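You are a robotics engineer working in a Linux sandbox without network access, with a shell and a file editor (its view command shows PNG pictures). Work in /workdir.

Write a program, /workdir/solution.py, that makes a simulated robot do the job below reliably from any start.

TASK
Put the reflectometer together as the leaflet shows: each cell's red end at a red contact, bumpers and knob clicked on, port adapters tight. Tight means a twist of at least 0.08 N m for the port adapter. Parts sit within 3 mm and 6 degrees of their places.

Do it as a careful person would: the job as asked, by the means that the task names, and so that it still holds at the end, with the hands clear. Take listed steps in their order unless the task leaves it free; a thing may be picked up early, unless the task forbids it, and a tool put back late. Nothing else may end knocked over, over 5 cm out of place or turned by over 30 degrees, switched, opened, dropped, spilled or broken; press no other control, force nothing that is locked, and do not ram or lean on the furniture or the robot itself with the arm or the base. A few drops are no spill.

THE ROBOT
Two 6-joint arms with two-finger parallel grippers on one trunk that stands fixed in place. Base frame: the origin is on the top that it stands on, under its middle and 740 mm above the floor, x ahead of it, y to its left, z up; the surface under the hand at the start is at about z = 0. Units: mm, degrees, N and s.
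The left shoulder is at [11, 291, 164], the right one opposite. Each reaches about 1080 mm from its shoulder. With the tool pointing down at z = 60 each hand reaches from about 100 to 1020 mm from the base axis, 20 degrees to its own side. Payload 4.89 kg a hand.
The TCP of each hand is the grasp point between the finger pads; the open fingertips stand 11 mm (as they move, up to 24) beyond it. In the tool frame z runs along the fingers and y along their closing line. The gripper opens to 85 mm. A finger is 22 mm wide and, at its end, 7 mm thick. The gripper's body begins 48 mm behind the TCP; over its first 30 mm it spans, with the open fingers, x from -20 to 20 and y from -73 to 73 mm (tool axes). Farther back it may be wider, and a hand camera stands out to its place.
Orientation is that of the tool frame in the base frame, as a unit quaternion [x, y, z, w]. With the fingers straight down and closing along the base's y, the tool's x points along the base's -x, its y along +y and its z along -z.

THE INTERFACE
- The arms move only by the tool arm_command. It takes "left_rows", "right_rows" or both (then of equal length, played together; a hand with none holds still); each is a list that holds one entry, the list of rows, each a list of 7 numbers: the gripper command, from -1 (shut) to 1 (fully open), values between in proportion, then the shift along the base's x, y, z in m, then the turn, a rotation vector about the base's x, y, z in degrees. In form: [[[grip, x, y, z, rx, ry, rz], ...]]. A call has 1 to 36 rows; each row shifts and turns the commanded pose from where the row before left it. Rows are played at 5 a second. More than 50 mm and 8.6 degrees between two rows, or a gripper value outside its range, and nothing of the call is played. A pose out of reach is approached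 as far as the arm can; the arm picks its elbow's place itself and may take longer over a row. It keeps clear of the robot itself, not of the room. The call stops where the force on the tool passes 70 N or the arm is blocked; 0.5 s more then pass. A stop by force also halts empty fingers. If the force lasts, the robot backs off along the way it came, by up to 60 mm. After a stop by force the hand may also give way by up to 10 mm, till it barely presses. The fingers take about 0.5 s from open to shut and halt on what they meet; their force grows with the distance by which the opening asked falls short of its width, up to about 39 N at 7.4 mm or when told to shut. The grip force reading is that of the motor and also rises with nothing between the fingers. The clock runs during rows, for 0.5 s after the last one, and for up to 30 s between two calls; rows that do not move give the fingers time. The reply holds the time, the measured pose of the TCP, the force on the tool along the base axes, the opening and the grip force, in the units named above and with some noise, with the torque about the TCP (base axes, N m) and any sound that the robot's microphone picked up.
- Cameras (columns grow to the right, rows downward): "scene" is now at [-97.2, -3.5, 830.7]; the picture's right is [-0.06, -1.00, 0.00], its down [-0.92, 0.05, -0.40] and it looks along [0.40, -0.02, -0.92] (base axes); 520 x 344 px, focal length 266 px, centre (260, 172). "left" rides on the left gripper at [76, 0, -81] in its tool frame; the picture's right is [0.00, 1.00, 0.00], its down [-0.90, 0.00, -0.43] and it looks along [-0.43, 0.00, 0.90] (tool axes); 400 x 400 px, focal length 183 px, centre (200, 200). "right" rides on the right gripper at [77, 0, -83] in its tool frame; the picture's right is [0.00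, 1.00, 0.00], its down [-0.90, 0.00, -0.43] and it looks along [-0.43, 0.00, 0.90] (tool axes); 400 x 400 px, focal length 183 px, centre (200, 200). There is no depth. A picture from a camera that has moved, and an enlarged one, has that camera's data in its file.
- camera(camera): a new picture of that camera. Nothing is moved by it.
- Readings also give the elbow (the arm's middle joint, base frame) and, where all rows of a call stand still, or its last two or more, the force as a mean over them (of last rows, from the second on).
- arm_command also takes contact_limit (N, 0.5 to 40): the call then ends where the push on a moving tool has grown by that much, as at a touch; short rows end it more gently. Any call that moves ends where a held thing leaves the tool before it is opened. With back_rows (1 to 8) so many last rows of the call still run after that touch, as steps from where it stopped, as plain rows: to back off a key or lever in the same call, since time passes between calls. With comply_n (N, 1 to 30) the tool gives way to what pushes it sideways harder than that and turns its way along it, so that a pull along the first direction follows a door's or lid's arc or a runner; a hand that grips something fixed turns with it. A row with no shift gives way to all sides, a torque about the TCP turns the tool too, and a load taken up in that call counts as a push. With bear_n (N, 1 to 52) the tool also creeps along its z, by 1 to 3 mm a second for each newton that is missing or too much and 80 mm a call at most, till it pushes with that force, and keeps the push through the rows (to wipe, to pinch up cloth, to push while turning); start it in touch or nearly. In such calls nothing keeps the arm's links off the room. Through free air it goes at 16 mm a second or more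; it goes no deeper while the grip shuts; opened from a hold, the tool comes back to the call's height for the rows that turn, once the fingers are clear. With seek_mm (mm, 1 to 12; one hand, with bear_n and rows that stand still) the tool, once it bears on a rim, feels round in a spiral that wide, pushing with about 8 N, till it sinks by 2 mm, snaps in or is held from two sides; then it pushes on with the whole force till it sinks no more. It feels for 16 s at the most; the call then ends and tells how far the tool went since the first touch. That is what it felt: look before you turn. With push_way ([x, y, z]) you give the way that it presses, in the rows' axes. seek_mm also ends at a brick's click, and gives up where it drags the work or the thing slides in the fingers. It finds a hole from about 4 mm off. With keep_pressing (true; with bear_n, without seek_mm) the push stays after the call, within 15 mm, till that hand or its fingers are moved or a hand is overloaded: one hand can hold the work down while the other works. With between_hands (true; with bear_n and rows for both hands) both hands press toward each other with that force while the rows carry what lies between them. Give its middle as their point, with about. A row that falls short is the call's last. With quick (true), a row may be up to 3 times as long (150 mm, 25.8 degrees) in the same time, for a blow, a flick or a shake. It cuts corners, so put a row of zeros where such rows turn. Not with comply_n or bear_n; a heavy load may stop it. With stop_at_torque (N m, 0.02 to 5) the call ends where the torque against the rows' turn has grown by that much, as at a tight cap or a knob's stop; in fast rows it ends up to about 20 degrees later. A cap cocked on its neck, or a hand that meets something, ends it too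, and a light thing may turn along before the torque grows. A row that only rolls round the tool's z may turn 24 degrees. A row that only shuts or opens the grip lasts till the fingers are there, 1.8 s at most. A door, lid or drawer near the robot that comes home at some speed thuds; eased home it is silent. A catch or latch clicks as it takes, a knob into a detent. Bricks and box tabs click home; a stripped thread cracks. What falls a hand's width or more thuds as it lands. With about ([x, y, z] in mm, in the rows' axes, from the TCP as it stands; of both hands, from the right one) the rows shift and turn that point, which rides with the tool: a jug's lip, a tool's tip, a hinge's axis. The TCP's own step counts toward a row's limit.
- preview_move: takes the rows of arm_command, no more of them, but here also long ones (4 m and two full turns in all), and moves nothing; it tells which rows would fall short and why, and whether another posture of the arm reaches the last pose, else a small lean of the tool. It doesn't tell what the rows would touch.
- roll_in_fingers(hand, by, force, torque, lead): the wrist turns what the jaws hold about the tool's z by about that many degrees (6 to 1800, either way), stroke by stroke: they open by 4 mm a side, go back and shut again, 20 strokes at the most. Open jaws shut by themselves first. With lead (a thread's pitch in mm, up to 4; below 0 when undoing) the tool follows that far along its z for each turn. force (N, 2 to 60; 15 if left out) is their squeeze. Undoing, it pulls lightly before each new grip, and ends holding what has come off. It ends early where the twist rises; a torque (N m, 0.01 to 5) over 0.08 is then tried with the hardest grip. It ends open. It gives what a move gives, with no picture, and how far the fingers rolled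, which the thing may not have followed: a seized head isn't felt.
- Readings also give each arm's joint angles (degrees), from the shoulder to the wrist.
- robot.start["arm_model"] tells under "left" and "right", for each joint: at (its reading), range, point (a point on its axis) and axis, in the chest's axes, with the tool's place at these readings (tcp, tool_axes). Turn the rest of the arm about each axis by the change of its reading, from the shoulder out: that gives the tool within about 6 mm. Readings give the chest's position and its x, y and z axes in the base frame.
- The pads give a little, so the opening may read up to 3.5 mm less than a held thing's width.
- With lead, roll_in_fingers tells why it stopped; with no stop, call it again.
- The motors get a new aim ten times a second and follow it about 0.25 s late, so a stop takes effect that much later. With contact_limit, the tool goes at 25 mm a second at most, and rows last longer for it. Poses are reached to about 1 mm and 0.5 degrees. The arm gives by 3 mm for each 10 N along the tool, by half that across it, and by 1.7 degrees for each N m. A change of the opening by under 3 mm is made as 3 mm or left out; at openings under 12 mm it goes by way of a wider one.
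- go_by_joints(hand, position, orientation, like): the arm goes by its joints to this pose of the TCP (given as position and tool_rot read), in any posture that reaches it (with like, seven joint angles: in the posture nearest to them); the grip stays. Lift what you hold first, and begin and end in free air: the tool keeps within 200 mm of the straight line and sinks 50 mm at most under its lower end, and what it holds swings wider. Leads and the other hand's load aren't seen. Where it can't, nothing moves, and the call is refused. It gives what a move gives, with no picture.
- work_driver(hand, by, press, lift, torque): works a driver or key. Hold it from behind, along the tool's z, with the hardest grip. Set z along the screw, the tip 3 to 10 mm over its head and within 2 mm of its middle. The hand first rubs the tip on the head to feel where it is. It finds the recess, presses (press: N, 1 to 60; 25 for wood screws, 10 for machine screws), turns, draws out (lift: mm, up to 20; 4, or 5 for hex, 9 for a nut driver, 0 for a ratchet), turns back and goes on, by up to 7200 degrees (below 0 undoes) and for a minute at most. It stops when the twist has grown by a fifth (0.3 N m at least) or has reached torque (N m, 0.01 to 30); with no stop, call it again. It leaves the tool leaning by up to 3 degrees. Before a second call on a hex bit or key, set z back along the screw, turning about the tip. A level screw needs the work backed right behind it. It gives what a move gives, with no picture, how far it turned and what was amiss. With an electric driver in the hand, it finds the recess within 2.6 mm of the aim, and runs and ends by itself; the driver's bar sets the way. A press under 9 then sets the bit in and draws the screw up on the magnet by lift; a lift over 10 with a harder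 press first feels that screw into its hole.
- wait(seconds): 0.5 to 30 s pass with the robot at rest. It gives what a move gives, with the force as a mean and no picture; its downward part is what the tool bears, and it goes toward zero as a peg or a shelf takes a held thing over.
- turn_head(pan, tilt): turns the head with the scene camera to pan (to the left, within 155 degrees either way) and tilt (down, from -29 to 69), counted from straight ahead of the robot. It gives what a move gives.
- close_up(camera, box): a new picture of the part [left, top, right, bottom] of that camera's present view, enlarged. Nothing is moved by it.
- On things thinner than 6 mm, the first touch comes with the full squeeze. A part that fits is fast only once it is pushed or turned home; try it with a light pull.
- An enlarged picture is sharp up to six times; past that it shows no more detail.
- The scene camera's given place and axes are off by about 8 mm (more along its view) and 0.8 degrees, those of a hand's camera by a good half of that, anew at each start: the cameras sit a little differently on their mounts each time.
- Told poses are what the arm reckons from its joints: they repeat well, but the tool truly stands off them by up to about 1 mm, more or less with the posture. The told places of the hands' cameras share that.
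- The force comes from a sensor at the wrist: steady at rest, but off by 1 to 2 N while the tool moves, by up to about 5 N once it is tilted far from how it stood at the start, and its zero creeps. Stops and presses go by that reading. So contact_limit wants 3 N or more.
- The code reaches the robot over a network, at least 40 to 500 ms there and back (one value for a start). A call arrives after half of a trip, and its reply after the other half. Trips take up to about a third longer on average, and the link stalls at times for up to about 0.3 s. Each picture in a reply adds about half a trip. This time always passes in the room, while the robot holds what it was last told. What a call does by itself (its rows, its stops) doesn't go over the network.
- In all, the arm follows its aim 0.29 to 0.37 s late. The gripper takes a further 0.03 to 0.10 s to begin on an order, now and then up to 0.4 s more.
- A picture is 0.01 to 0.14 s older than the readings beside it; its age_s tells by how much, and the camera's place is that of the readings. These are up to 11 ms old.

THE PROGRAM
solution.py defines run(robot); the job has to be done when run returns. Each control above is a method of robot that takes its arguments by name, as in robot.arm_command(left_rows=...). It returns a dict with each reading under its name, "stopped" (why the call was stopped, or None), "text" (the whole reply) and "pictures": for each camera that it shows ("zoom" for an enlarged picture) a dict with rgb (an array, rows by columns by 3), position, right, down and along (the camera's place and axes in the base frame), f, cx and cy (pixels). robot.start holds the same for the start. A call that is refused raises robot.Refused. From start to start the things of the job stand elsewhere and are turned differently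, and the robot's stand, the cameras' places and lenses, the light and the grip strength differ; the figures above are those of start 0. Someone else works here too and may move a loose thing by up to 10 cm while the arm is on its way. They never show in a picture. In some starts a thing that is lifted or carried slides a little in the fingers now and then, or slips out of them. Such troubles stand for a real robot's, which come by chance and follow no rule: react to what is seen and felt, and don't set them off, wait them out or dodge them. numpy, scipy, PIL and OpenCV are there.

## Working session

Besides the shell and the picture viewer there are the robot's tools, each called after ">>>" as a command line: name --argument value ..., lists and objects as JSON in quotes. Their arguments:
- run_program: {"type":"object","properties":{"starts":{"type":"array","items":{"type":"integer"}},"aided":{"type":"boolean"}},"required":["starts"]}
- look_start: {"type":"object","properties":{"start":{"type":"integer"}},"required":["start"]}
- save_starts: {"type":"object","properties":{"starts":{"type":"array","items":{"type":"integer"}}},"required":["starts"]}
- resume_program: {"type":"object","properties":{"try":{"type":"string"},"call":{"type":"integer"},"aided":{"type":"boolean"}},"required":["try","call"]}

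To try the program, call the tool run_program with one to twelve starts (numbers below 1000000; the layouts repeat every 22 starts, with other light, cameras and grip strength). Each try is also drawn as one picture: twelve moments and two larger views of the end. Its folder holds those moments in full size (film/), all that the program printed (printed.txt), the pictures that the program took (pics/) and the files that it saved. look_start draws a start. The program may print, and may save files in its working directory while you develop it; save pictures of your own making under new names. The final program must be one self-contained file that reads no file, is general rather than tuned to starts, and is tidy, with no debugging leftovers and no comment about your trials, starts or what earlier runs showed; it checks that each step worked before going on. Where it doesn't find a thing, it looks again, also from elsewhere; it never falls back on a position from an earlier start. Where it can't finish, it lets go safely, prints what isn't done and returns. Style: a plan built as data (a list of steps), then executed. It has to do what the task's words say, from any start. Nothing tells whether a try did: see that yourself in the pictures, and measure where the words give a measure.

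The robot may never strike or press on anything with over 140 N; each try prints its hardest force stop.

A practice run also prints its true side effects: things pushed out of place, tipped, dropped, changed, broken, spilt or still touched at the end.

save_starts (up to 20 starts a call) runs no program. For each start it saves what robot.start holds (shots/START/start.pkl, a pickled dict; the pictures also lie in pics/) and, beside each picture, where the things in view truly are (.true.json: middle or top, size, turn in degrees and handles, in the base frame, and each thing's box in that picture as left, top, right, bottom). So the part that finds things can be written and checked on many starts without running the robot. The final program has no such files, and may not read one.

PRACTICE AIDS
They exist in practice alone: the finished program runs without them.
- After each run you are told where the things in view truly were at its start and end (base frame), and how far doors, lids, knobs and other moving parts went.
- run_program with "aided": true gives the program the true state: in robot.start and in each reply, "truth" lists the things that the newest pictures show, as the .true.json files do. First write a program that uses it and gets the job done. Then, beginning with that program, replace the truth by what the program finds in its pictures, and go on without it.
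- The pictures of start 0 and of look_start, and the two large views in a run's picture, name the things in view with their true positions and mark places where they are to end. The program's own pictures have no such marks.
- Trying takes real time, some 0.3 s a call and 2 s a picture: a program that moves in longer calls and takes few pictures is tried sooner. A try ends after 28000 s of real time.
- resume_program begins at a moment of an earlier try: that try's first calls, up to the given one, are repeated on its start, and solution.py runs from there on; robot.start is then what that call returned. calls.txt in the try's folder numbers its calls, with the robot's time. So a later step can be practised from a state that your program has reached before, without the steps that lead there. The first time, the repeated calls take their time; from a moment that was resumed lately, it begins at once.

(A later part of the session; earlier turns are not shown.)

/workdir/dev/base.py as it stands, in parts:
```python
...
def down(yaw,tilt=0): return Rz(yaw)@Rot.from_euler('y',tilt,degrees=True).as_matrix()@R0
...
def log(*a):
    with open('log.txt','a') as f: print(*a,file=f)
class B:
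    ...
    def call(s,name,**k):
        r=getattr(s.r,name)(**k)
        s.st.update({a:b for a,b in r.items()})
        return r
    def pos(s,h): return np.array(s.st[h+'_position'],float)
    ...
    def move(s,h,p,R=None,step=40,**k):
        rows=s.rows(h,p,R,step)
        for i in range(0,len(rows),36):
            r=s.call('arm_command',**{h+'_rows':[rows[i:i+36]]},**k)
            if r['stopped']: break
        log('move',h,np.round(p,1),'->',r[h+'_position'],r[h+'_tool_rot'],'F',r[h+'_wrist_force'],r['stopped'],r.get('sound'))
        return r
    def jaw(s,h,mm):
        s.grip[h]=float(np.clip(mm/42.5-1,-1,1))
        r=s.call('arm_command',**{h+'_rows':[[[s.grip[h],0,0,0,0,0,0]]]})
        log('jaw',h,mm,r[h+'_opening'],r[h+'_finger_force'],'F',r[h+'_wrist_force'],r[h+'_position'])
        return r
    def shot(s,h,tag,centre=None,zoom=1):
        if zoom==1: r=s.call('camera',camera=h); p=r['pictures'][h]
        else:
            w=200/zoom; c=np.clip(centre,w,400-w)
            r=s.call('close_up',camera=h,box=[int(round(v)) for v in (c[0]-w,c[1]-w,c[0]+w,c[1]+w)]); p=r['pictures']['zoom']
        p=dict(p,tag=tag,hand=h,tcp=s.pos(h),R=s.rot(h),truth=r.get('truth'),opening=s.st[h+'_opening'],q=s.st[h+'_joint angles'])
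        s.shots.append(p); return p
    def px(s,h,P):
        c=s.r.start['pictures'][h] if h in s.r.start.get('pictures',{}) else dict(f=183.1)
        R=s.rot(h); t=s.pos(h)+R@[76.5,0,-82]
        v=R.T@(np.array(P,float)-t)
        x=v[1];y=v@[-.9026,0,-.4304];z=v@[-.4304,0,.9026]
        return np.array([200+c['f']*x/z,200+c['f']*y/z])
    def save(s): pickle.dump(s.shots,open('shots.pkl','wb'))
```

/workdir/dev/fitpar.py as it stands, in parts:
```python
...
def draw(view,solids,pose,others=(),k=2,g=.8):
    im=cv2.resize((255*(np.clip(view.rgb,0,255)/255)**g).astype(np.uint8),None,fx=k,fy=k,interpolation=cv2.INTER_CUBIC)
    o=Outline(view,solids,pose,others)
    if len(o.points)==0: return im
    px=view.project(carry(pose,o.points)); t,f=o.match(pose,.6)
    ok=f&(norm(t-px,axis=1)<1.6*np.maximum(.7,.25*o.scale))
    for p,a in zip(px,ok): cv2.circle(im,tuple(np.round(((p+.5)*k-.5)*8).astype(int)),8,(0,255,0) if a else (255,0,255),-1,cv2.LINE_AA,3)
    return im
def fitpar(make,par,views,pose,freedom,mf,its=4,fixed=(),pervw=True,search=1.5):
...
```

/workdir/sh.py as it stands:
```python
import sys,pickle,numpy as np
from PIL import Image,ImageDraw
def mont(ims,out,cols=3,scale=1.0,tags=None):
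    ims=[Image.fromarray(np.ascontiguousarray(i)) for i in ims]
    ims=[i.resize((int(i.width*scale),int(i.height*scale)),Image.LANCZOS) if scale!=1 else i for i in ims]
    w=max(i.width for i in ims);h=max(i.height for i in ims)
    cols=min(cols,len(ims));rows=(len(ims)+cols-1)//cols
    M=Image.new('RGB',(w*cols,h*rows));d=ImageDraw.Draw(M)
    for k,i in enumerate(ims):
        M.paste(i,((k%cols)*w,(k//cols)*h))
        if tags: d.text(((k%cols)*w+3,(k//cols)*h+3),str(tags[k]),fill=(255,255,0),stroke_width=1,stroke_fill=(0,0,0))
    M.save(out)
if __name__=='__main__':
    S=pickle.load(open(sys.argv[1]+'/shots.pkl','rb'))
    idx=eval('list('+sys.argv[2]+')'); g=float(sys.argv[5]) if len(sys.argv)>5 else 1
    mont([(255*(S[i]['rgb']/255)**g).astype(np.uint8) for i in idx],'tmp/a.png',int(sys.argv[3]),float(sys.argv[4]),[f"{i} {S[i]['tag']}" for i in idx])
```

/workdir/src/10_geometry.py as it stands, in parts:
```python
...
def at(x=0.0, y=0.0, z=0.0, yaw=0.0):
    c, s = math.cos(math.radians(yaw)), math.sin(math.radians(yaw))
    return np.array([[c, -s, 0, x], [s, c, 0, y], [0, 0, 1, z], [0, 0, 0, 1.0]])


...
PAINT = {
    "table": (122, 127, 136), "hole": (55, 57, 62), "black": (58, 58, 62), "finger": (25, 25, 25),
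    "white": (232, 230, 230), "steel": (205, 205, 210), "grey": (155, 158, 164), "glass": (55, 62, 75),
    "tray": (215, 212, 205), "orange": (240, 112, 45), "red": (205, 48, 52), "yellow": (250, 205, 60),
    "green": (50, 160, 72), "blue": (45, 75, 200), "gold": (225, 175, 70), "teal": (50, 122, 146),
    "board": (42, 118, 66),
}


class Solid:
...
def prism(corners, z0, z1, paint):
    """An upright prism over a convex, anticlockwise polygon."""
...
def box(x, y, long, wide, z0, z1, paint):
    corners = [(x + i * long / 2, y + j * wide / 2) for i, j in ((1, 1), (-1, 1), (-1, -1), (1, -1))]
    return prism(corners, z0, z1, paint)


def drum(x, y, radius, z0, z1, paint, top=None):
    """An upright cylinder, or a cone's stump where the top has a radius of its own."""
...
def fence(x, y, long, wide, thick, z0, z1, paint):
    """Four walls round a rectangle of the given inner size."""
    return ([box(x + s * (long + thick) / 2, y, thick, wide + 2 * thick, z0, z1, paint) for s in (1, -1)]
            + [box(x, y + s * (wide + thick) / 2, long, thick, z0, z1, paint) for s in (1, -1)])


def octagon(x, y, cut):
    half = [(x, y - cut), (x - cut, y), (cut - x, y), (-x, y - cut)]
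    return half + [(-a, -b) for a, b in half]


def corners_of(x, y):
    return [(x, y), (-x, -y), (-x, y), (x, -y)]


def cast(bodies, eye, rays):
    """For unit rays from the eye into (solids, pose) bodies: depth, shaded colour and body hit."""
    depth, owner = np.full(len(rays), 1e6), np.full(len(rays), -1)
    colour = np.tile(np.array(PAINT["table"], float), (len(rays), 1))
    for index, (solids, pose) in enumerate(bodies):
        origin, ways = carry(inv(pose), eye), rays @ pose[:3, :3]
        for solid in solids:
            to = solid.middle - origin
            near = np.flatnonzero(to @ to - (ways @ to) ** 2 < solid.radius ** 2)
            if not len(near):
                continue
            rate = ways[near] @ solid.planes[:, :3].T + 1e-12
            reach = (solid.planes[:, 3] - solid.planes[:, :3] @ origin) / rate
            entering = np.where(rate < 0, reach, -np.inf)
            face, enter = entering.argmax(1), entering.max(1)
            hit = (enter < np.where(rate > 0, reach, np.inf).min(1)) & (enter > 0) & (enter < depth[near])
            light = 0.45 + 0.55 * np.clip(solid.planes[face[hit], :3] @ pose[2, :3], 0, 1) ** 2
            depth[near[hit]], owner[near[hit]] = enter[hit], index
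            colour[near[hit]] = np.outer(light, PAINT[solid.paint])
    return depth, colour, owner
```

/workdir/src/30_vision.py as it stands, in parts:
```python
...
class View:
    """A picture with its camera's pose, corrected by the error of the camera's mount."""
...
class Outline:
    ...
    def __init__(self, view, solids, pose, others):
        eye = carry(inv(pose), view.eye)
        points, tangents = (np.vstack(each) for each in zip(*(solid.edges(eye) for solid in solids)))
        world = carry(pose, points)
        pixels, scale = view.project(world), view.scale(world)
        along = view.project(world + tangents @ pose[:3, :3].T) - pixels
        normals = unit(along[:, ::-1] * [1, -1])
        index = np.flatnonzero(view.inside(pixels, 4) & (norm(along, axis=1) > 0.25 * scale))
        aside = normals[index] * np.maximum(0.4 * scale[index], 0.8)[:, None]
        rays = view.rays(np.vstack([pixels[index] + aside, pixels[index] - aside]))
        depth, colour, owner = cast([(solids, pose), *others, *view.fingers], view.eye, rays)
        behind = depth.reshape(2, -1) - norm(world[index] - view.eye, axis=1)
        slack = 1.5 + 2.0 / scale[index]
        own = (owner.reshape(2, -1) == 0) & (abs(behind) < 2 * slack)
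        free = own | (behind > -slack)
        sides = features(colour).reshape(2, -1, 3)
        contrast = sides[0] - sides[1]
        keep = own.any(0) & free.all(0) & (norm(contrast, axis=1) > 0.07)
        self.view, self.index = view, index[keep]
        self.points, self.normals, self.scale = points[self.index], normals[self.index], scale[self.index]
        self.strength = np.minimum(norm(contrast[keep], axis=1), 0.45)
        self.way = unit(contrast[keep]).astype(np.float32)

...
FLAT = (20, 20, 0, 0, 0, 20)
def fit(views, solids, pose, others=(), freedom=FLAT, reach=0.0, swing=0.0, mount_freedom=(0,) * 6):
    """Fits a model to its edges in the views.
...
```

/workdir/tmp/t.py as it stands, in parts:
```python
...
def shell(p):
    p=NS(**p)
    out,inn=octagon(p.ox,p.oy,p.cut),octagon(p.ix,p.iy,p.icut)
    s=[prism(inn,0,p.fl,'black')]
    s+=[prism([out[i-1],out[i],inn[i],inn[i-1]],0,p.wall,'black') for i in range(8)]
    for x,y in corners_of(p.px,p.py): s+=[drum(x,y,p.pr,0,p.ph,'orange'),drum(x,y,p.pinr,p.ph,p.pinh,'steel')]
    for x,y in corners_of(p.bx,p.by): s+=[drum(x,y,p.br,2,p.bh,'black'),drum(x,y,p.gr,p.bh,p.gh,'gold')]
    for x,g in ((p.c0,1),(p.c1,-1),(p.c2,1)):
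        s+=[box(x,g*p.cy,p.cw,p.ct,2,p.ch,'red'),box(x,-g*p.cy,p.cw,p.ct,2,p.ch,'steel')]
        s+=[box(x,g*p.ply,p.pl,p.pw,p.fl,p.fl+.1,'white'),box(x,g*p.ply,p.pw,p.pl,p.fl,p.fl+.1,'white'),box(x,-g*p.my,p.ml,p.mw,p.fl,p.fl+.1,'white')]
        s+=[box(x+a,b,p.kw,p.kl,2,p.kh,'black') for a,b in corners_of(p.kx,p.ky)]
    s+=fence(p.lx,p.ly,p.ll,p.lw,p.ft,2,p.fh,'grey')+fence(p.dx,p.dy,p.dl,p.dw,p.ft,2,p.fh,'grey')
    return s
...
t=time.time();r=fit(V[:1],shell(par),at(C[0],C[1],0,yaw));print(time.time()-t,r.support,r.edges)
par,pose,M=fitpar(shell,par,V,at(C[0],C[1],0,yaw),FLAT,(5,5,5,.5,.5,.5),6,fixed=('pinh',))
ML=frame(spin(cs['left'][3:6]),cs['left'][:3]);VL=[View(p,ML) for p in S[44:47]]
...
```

View /workdir/tmp/a.png

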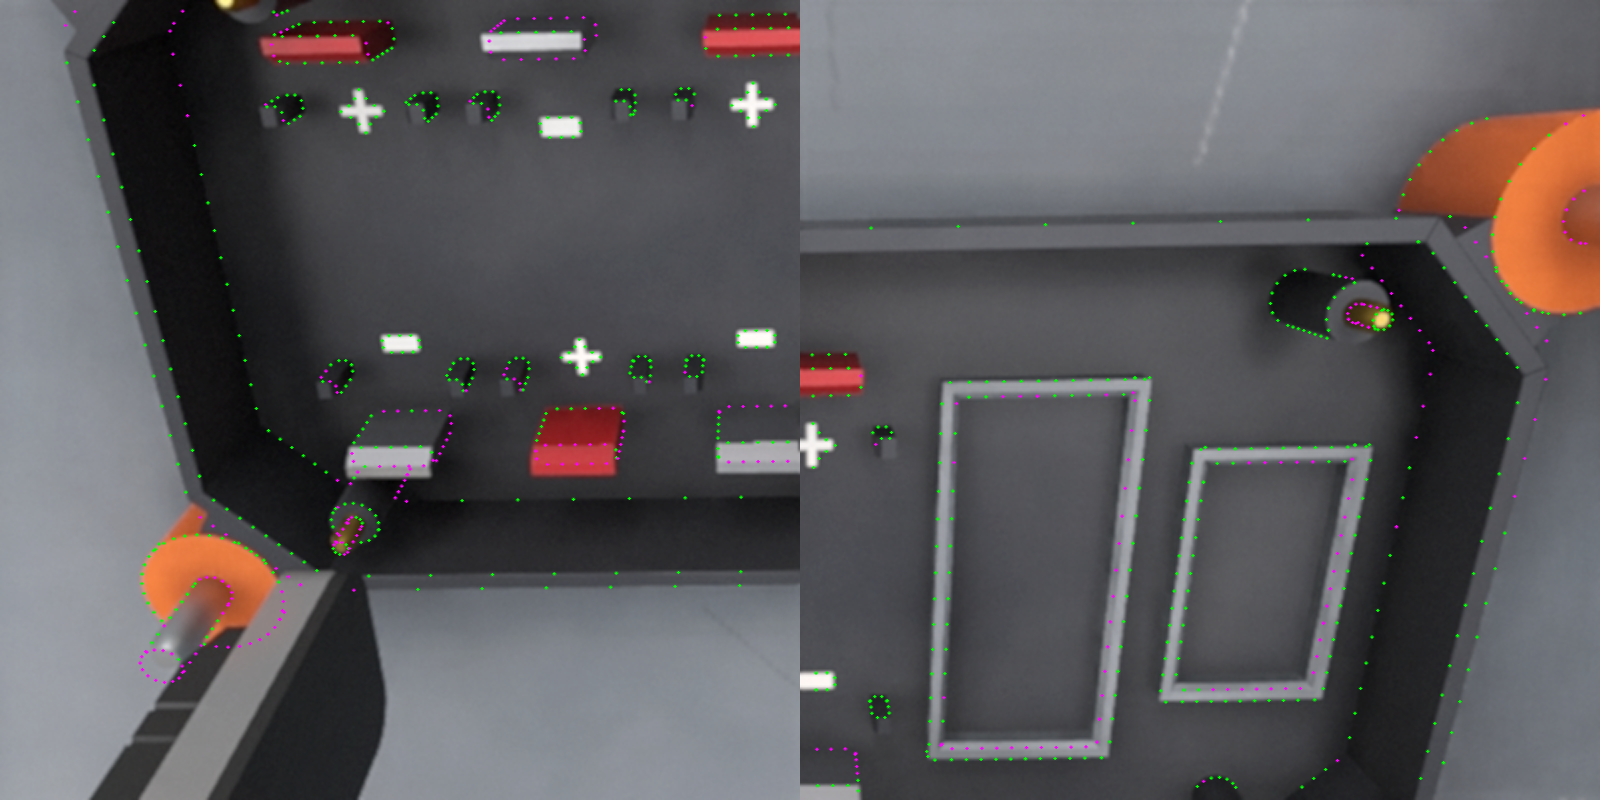

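```bash
cd /workdir; python3 - <<'E'
import re
s=open('src/10_geometry.py').read()
s=s.replace('''            light = 0.45 + 0.55 * np.clip(solid.planes[face[hit], :3] @ pose[2, :3], 0, 1) ** 2
            depth[near[hit]], owner[near[hit]] = enter[hit], index
            colour[near[hit]] = np.outer(light, PAINT[solid.paint])
    return depth, colour, owner''','''            upward = np.clip(solid.planes[face[hit], :3] @ pose[2, :3], 0, 1)
            near = near[hit]
            depth[near], owner[near] = enter[hit], index
            mirror[near] = (upward < 0.9) & (solid.paint in METALS)
            colour[near] = np.outer(0.36 + 0.64 * upward ** 2, PAINT[solid.paint])
    return depth, colour, owner, mirror''')
s=s.replace('''bodies: depth, shaded colour and body hit."""
    depth, owner = np.full(len(rays), 1e6), np.full(len(rays), -1)''','''bodies: the depth, shaded colour
    and body of what they meet, and whether it is a metal side that mirrors its surroundings."""
    depth, owner, mirror = np.full(len(rays), 1e6), np.full(len(rays), -1), np.zeros(len(rays), bool)''')
s=s.replace('''    "board": (42, 118, 66),
}
''','''    "board": (42, 118, 66),
}
METALS = ("steel", "brass")
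''').replace('"board": (42, 118, 66),','"board": (42, 118, 66), "brass": (225, 180, 70),')
open('src/10_geometry.py','w').write(s)
s=open('src/30_vision.py').read()
s=s.replace("depth, colour, owner = cast(","depth, colour, owner, mirror = cast(")
s=s.replace('''        keep = own.any(0) & free.all(0) & (norm(contrast, axis=1) > 0.07)
''','''        rim = own.all(0) & (norm(contrast[:, 1:], axis=1) < 0.2) & (sides[..., 0].max(0) > 2.65)
        keep = own.any(0) & free.all(0) & (norm(contrast, axis=1) > 0.07)
        keep &= rim | ~mirror.reshape(2, -1).any(0)
''')
open('src/30_vision.py','w').write(s)
s=open('tmp/t.py').read()
s=s.replace("drum(x,y,p.pinr,p.ph,p.pinh,'steel')","drum(x,y,p.pinr,p.ph,p.pinh-1,'steel'),drum(x,y,p.pinr,p.pinh-1,p.pinh,'steel',p.pint)").replace("p.gh,'gold'","p.gh,'brass'")
s=s.replace("ch=16","ch=18.5,pint=2.3").replace("kh=11","kh=13").replace("ky=23","ky=24").replace("kw=2","kw=3").replace("fixed=('pinh',)","fixed=('ph',)").replace("bh=24","bh=23").replace("lx=34.5","lx=34").replace("dx=72.5","dx=72").replace("by=43.5","by=44").replace("cw=15","cw=14")
open('tmp/t.py','w').write(s)
E
python3 tmp/t.py
cat > tmp/t2.py <<'E'
exec(open('dev/fitpar.py').read())
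from types import SimpleNamespace as NS
S=pickle.load(open('runs/005_start0/shots.pkl','rb'));MM=pickle.load(open('tmp/mount0.pkl','rb'))
def board(p):
    p=NS(**p)
    s=[box(0,0,160,100,0,p.t,'board')]+[drum(x,y,p.hr,p.t,p.t+.05,'hole') for x,y in corners_of(p.hx,p.hy)]
    s+=fence(p.fx,p.fy,p.fl,p.fw,p.ft,p.t,p.fh,'white')
    for x,y,c in ((p.k0,p.j0,'green'),(p.k1,p.j0,'yellow'),(p.k0,p.j1,None),(p.k1,p.j1,'red')):
        if c: s.append(drum(x,y,p.padr,p.t,p.t+.05,c))
        s.append(drum(x,y,p.sr,p.t,p.sh,'white'))
    s+=[box(p.ex,p.ey,p.ew,p.ew,p.t,p.eh,'steel'),drum(p.ex,p.ey,p.er,p.eh,p.top,'brass'),box(p.bx,p.by,p.bl,p.bw,p.t,p.bh,'steel')]
    s+=[box(getattr(p,'cx%d'%i),getattr(p,'cy%d'%i),getattr(p,'cl%d'%i),getattr(p,'cw%d'%i),p.t,p.chh,'black') for i in range(5)]
    return s
par=dict(t=2,hr=2.7,hx=72,hy=44,fx=-33,fy=-3,fl=90,fw=58,ft=2,fh=7,k0=37,k1=64,j0=-5,j1=-32,padr=10,sr=2.2,sh=8,ex=51,ey=28,ew=15,eh=9,er=2.3,top=26,bx=6,by=41,bl=30,bw=14,bh=13,chh=4)
for i,c in enumerate([(-44,40,14,12),(-24,40,10,10),(-49,-41,14,8),(-27,-41,10,8),(-7,-41,14,8)]): par.update(zip(['cx%d'%i,'cy%d'%i,'cl%d'%i,'cw%d'%i],c))
V=[View(p,MM['left']) for p in S[56:68]]
r=fit(V,board(par),at(436,309,16,-73),reach=6,swing=2)
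par,pose,M=fitpar(board,par,V,r.pose,(20,20,0,1,1,20),(2,2,2,.3,.3,.3),6,fixed=('t',))
ims=[draw(V[i],board(par),pose,k=1.5) for i in (5,)]
def front(p):
    p=NS(**p)
    s=[prism(octagon(p.ox,p.oy,p.cut),0,p.h,'teal'),box(p.wx,p.wy,p.wl,p.ww,p.h,p.h+.05,'hole')]
    for x,y in corners_of(98,56): s+=[drum(x,y,p.er,0,p.eh,'teal'),drum(x,y,p.ehr,p.eh,p.eh+.05,'hole')]
    s+=[drum(x,y,p.kr,p.h,p.h+.05,'hole') for x in (p.k0,p.k1) for y in (p.j0,p.j1)]+[drum(p.ex,p.ey,p.r,p.h,p.h+.05,'hole')]
    s+=[box(p.bx,p.by,p.bl,p.bw,p.h,p.bh,'teal')]+[drum(x,p.sy,p.sr,p.bh,p.sh,'steel') for x in (p.s0,p.s1)]
    return s
par=dict(ox=98,oy=56,cut=17,h=15,wx=-32,wy=-3,wl=82,ww=50,er=11,eh=6,ehr=4.2,kr=8.2,k0=37,k1=64,j0=-5,j1=-32,ex=51,ey=28,r=4.4,bx=-36,by=43,bl=68,bw=20,bh=21,s0=-57,s1=-15,sy=43,sr=3,sh=28)
V=[View(p,MM['left']) for p in S[47:56]]
r=fit(V,front(par),at(158,265,0,175),reach=6,swing=2)
par,pose,M=fitpar(front,par,V,r.pose,FLAT,(2,2,.3,.3,.3,.3),8,search=2.5)
ims+=[draw(V[i],front(par),pose,k=1.5) for i in (1,)]
mont(ims,'tmp/a.png',2)
E
python3 tmp/t2.py
```

```text
0.08271932601928711 0.766988217830658 1347
support 0.82 28424 pose [201.51  43.19   0.  ] 164.21 0.0 mount [-2.89 -1.3   4.28] [ 0.19 -0.52  0.58]
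ox=97.90, oy=55.97, cut=16.82, ix=94.88, iy=52.98, icut=17.26, fl=2.18, wall=25.66, px=97.84, py=55.91, pr=12.15, pinr=2.55, pinh=43.09, bx=71.91, by=44.01, br=4.06, bh=22.85, gr=1.09, gh=30.00, c0=-66.02, c1=-33.91, c2=-2.09, cy=35.18, cw=14.34, ct=4.07, ch=18.92, pint=2.28, ply=22.59, pl=7.11, pw=1.89, my=19.41, ml=6.62, mw=3.31, kw=2.89, kl=3.01, kh=10.73, kx=11.08, ky=23.96, lx=33.86, ly=0.02, ll=26.78, lw=60.77, ft=2.68, fh=6.72, dx=71.74, dy=0.06, dl=22.61, dw=38.91
0.8648896813392639 [203.07  43.21   0.  ] 164.1551997899883 [  3.61  -1.56 -11.69] [-0.27 -0.14  0.44]
support 0.85 5989 pose [436.91 309.41  16.  ] -73.09 0.14 mount [  3.69  -0.96 -13.64] [-0.3  -0.14  0.43]
hr=2.64, hx=72.02, hy=43.96, fx=-31.95, fy=-4.03, fl=88.64, fw=56.66, ft=2.51, fh=5.10, k0=36.15, k1=64.13, j0=-6.06, j1=-33.08, padr=10.12, sr=2.60, sh=7.38, ex=50.04, ey=26.96, ew=15.72, eh=10.79, er=2.25, top=26.56, bx=7.08, by=40.92, bl=29.92, bw=13.61, bh=11.68, chh=2.81, cx0=-44.05, cy0=38.98, cl0=14.36, cw0=12.41, cx1=-24.02, cy1=38.95, cl1=10.40, cw1=10.33, cx2=-50.12, cy2=-42.13, cl2=14.41, cw2=8.21, cx3=-28.07, cy3=-42.10, cl3=10.35, cw3=8.24, cx4=-8.07, cy4=-42.11, cl4=14.18, cw4=8.33
support 0.83 3767 pose [159.06 264.87   0.  ] 175.0 0.0 mount [  3.8   -0.01 -13.22] [-0.1  -0.22  0.53]
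ox=98.11, oy=56.21, cut=19.04, h=12.36?, wx=-31.93, wy=-4.11, wl=81.89, ww=49.82, er=10.72, eh=5.61?, ehr=4.00, kr=8.05, k0=35.97, k1=64.03, j0=-6.07, j1=-33.08, ex=50.03, ey=27.14, r=4.25, bx=-36.17, by=40.94, bl=67.07?, bw=20.64, bh=21.84?, s0=-56.13?, s1=-16.08, sy=40.09, sr=3.16, sh=27.89?
```

View /workdir/tmp/a.png

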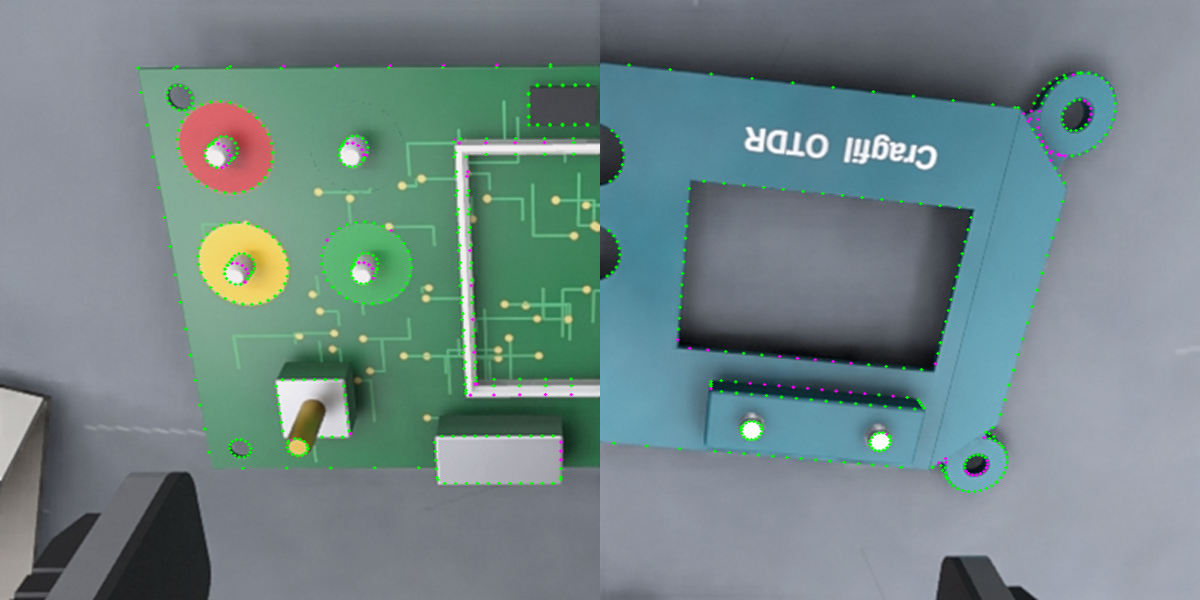

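```bash
cd /workdir; cat > dev/e3.py <<'E'
def prev(b,h,pts):
    rows=[];p=b.pos(h);y=0
    for q,yy in pts:
        d=(np.array(q,float)-p)/1000; rows.append([0.0,*d.tolist(),0,0,float(yy-y)]);p=np.array(q,float);y=yy
    return b.r.preview_move(**{h+'_rows':[rows]})['text']
def short(t):
    import re
    if t.startswith('every'): return 'ok'
    m=re.search(r'\(row (\d+): ([^;]*); short by ([\d.]+)',t)
    return (m.group(1)+':'+m.group(2)[-4:]+':'+str(int(float(m.group(3))))) if m else t
def run(robot):
    b=B(robot)
    b.move('left',[400,500,340]);b.move('right',[400,-286,200])
    t=time.time()
    for D in (150,170,190,210,230,250,280):
        x=60+math.sqrt(D*D-134**2)
        log('D',D,[short(prev(b,'right',[([400,-286,140],y),([x,-286,140],y),([x,-286,70],y),([x,-286,25],y)])) for y in (-170,-135,-90,-45,0,45,90,135)])
    log(time.time()-t)
    for P in ([60,-120],[0,-150],[100,-70],[80,0],[110,0],[110,80]):
        log('P',P,[short(prev(b,'right',[([300,-100,140],y),([*P,140],y),([*P,70],y),([*P,25],y)])) for y in (-90,-45,0,45,90,135,180)])
    b.move('right',[400,-120,300],down(90))
    b.move('right',[400,-120,300],Rot.from_euler('x',90,degrees=True).as_matrix()@down(90))
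    b.move('left',[400,-60,440],down(-90,-20)); b.move('left',[400,-170,440],down(-90,0))
    for mm in (85,56,26,14):
        b.jaw('right',mm); b.shot('left','side%d'%mm,b.px('left',[400,-150,300]),2.4)
    b.move('left',[400,500,400],down(0))
    b.move('right',[400,-286,300],down(90));b.move('right',[400,-286,300],down(0))
    b.move('right',[400,-600,300],down(-45));b.move('right',[194,-760,300],down(-90))
    b.move('left',[350,0,200],down(0))
    for k in range(2):
        for P in ([169,-320],[150,-240],[70,-215],[80,-280],[200,-400],[232,-379],[200,-470],[253,-467]):
            log('L',k,P,[short(prev(b,'left',[([350,0,140],y),([*P,140],y),([*P,70],y),([*P,25],y)])) for y in (-170,-80,10,90)])
        if k==0: b.move('right',[0,-780,300],down(-120))
    for pan,tilt in ((-90,40),(90,40),(-150,40),(150,40)):
        b.call('turn_head',pan=pan,tilt=tilt); r=b.call('camera',camera='scene'); b.shots.append(dict(r['pictures']['scene'],tag='pan%d'%pan))
    b.move('left',[300,0,250],down(-90));b.move('left',[300,0,250],down(-180,-25)); b.shot('left','post')
    b.save()
E
cat dev/base.py dev/e3.py > solution.py
```

```text
(no output)
```

>>> run_program --starts '[0]' --aided true

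```text
start 0: the program ran to its end; ended at 130 s after 194 calls; force stops 0; side effects: none; picture: runs/006_start0/film.png
truly, at the start (base frame, mm): back shell middle [202.0, 43.0, 22.0], turned 164.0 degrees; banded cell middle [300.0, -147.0, 15.0], turned -83.0 degrees; banded cell middle [305.0, -185.0, 15.0], turned -83.0 degrees; banded cell middle [150.0, -239.0, 9.0], turned 170.0 degrees; laser module middle [169.0, -320.0, 9.0], turned 176.0 degrees; detector module middle [293.0, -299.0, 9.0], turned -69.0 degrees; keypad board middle [436.0, 309.0, 29.0], turned -73.0 degrees; display module middle [435.0, -333.0, 6.0], turned 48.0 degrees; green key cap middle [403.0, -414.0, 10.0], turned -30.0 degrees; red key cap middle [386.0, -190.0, 10.0], turned 68.0 degrees; front shell middle [158.0, 265.0, 14.0], turned 175.0 degrees; jog knob middle [232.0, -379.0, 7.0], turned 58.0 degrees; port adapter middle [393.0, -104.0, 10.0], turned -17.0 degrees; port adapter middle [451.0, -189.0, 10.0], turned 155.0 degrees; corner bumper middle [467.0, 130.0, 8.0], turned 145.0 degrees; corner bumper middle [414.0, -17.0, 8.0], turned -177.0 degrees
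truly, at the end (base frame, mm): back shell middle [202.0, 43.0, 22.0], turned 164.0 degrees; banded cell middle [300.0, -147.0, 15.0], turned -83.0 degrees; banded cell middle [305.0, -185.0, 15.0], turned -83.0 degrees; banded cell middle [150.0, -239.0, 9.0], turned 170.0 degrees; laser module middle [169.0, -320.0, 9.0], turned 176.0 degrees; detector module middle [293.0, -299.0, 9.0], turned -69.0 degrees; display module middle [435.0, -333.0, 6.0], turned 48.0 degrees; yellow key cap middle [293.0, -404.0, 10.0], turned -36.0 degrees; blue key cap middle [253.0, -467.0, 10.0], turned 172.0 degrees; red key cap middle [386.0, -190.0, 10.0], turned 68.0 degrees; front shell middle [158.0, 265.0, 14.0], turned 175.0 degrees; jog knob middle [232.0, -379.0, 7.0], turned 58.0 degrees; port adapter middle [393.0, -104.0, 10.0], turned -17.0 degrees; port adapter middle [451.0, -189.0, 10.0], turned 155.0 degrees; corner bumper middle [414.0, -17.0, 8.0], turned -177.0 degrees; corner bumper middle [364.0, -54.0, 8.0], turned 142.0 degrees
```

```bash
cd /workdir; D=$(ls -d runs/* | tail -1); echo $D; grep -v 'None None' $D/log.txt | cut -c1-300; python3 sh.py $D "range(9)" 3 1 .7
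```

```text
runs/006_start0
D 150 ['2:body:51', '2:body:72', '2:body:95', '2:body:70', '2:body:81', '2:body:72', '2:body:95', '2:body:70']
D 170 ['2:body:13', '2:body:34', '2:body:59', '2:body:32', '2:body:44', '2:body:35', '2:body:59', '2:body:32']
D 190 ['3:body:50', '2:body:4', '2:body:28', '3:body:70', '2:body:14', '2:body:5', '2:body:28', '3:body:70']
D 210 ['4:body:39', '4:body:39', '3:body:67', '4:body:39', '3:body:54', '4:body:39', '3:body:67', '4:body:39']
D 230 ['4:body:24', '4:body:24', '4:body:24', '4:body:24', '4:body:24', '4:body:24', '4:body:24', '4:body:24']
D 250 ['ok', 'ok', 'ok', 'ok', 'ok', 'ok', 'ok', 'ok']
D 280 ['ok', 'ok', 'ok', 'ok', 'ok', 'ok', 'ok', 'ok']
25.85395050048828
P [60, -120] ['ok', 'ok', 'ok', 'ok', 'ok', 'ok', 'ok']
P [0, -150] ['ok', 'ok', 'ok', 'ok', 'ok', 'ok', 'ok']
P [100, -70] ['ok', 'ok', 'ok', 'ok', 'ok', 'ok', 'ok']
P [80, 0] ['3:body:48', '4:body:37', '3:body:67', '4:body:37', '3:body:48', '4:body:37', 'ok']
P [110, 0] ['4:body:23', 'ok', 'ok', 'ok', '4:body:23', 'ok', 'ok']
P [110, 80] ['ok', 'ok', 'ok', 'ok', 'ok', 'ok', 'ok']
jaw right 85 85.1 0.0 F [-0.3, 2.4, 4.4] [400.1, -120.2, 300.4]
jaw right 56 55.9 0.0 F [-0.4, 2.3, 4.0] [400.1, -120.2, 300.4]
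jaw right 26 26.0 0.0 F [-0.3, 2.4, 4.2] [400.1, -120.2, 300.4]
jaw right 14 14.0 0.1 F [-0.4, 2.6, 4.1] [400.1, -120.2, 300.3]
L 0 [169, -320] ['2: arm:95', '2: arm:96', '2: arm:98', '2: arm:109']
L 0 [150, -240] ['ok', 'ok', 'ok', '2: arm:8']
L 0 [70, -215] ['ok', 'ok', 'ok', 'ok']
L 0 [80, -280] ['2: arm:24', 'ok', '2: arm:24', '2: arm:26']
L 0 [200, -400] ['2: arm:153', '2: arm:156', '2: arm:154', '2: arm:171']
L 0 [232, -379] ['2: arm:113', '2: arm:115', '2: arm:115', '2: arm:135']
L 0 [200, -470] ['2: arm:211', '2: arm:213', '2: arm:213', '2: arm:231']
L 0 [253, -467] ['2: arm:171', '2: arm:179', '2: arm:183', '2: arm:188']
L 1 [169, -320] ['ok', '3:body:18', '3: arm:35', '2: arm:22']
L 1 [150, -240] ['ok', 'ok', 'ok', 'ok']
L 1 [70, -215] ['ok', 'ok', 'ok', 'ok']
L 1 [80, -280] ['2: arm:12', 'ok', '2: arm:12', '2: arm:12']
L 1 [200, -400] ['2: arm:85', '2: arm:86', '2: arm:88', '2: arm:99']
L 1 [232, -379] ['2: arm:60', '2: arm:62', '2: arm:62', '2: arm:65']
L 1 [200, -470] ['2: arm:156', '2: arm:157', '2: arm:159', '2: arm:163']
L 1 [253, -467] ['2: arm:136', '2: arm:137', '2: arm:137', '2: arm:136']
```

View /workdir/tmp/a.png

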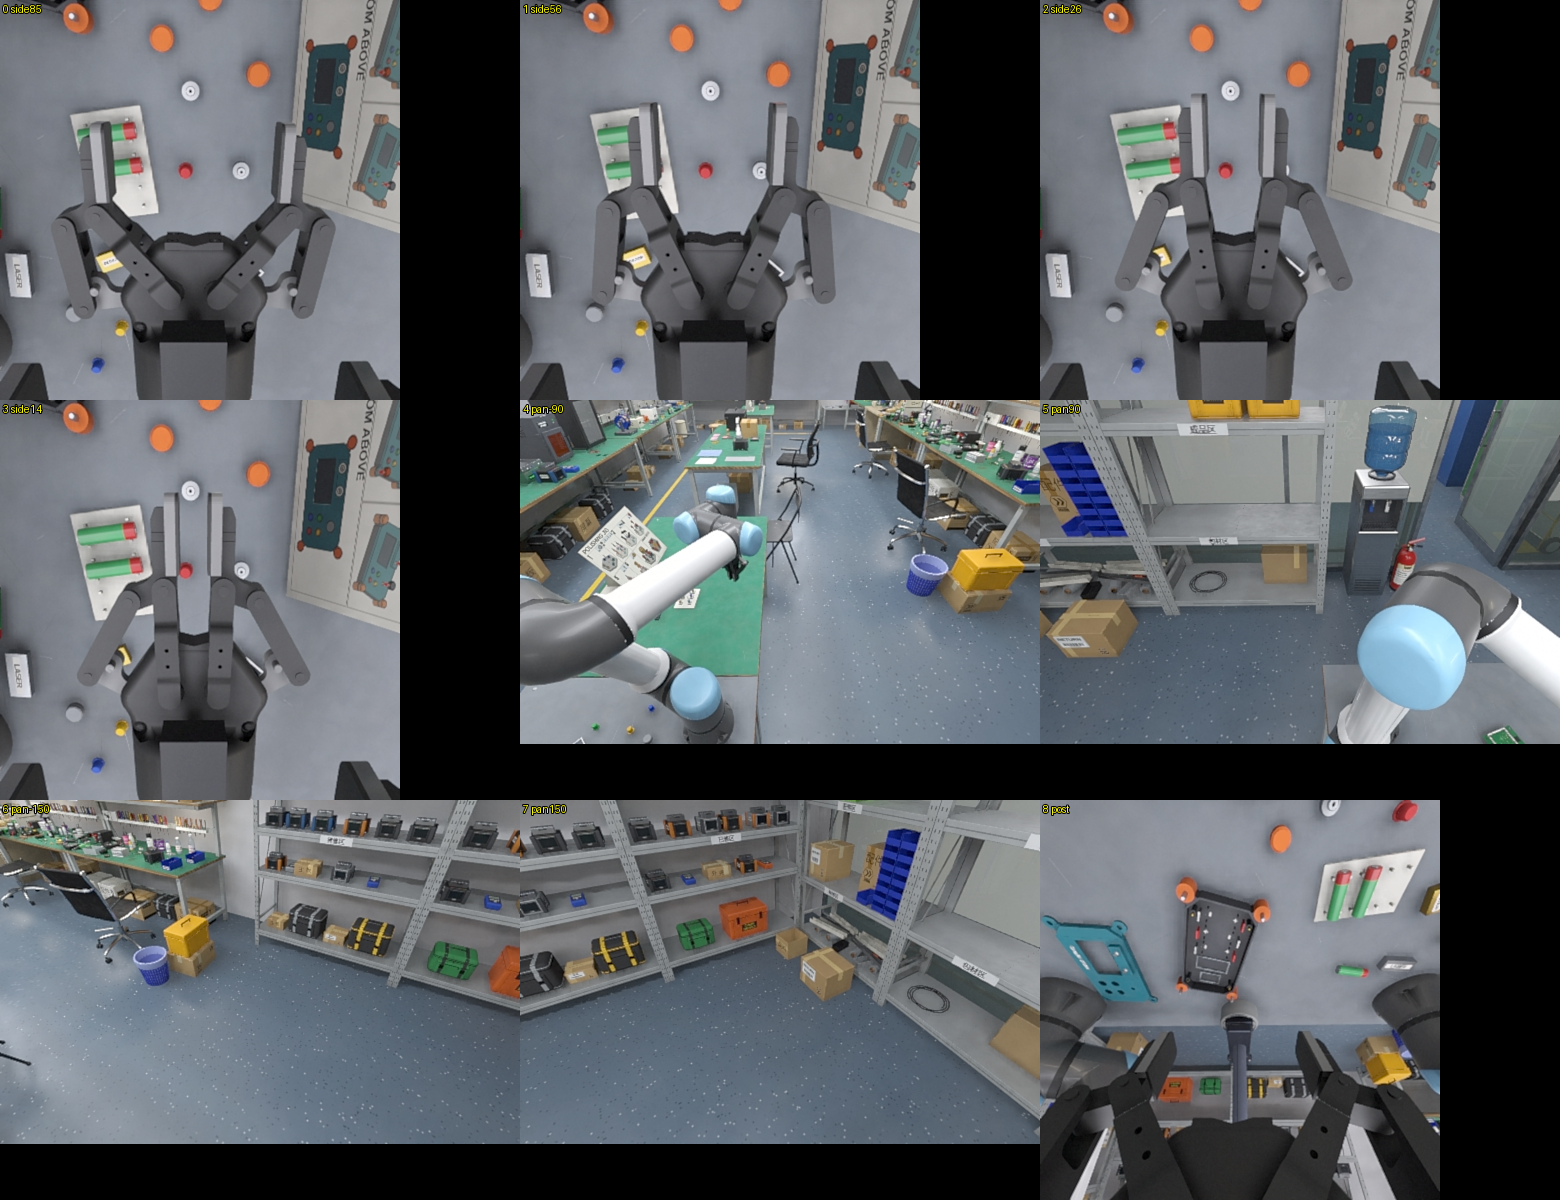

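```bash
cd /workdir; cat > dev/e4.py <<'E'
def run(robot):
    b=B(robot)
    def path(h,n):
        s=1 if h=='left' else -1; base=np.array([60,s*420.]); p=b.pos(h); d=p[:2]-base
        r0=np.hypot(*d);a0=math.degrees(math.atan2(d[1],d[0])); rows=[];last=p;
        for k in range(1,n+1):
            t=k/n; u=min(1,k/4); v=max(0,(k-4)/(n-4)); r=r0+(430-r0)*v; a=math.radians(a0+(s*115-a0)*v)
            q=np.array([*(base+r*np.array([math.cos(a),math.sin(a)])),p[2]+(340-p[2])*u])
            rows.append([1,*((q-last)/1000).tolist(),0,0,s*130/n]);last=q
        return [rows]
    r=b.call('arm_command',left_rows=path('left',36),right_rows=path('right',36),quick=True); log(r['text'])
    r=b.call('turn_head',pan=0,tilt=64); log(r['pictures'].keys())
    r=b.call('camera',camera='scene'); full=r['pictures']['scene']; b.shots.append(dict(full,tag='full',truth=r.get('truth')))
    for j in range(3):
        for i in range(4):
            x=8+i*125;y=45+j*82
            r=b.call('close_up',camera='scene',box=[x,y,x+130,y+86]); b.shots.append(dict(r['pictures']['zoom'],tag='tile',truth=r.get('truth')))
    r=b.call('turn_head',pan=0,tilt=45);r=b.call('close_up',camera='scene',box=[150,99,370,245]); b.shots.append(dict(r['pictures']['zoom'],tag='leaflet',truth=r.get('truth')))
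    b.save()
E
cat dev/base.py dev/e4.py > solution.py
```

```text
(no output)
```

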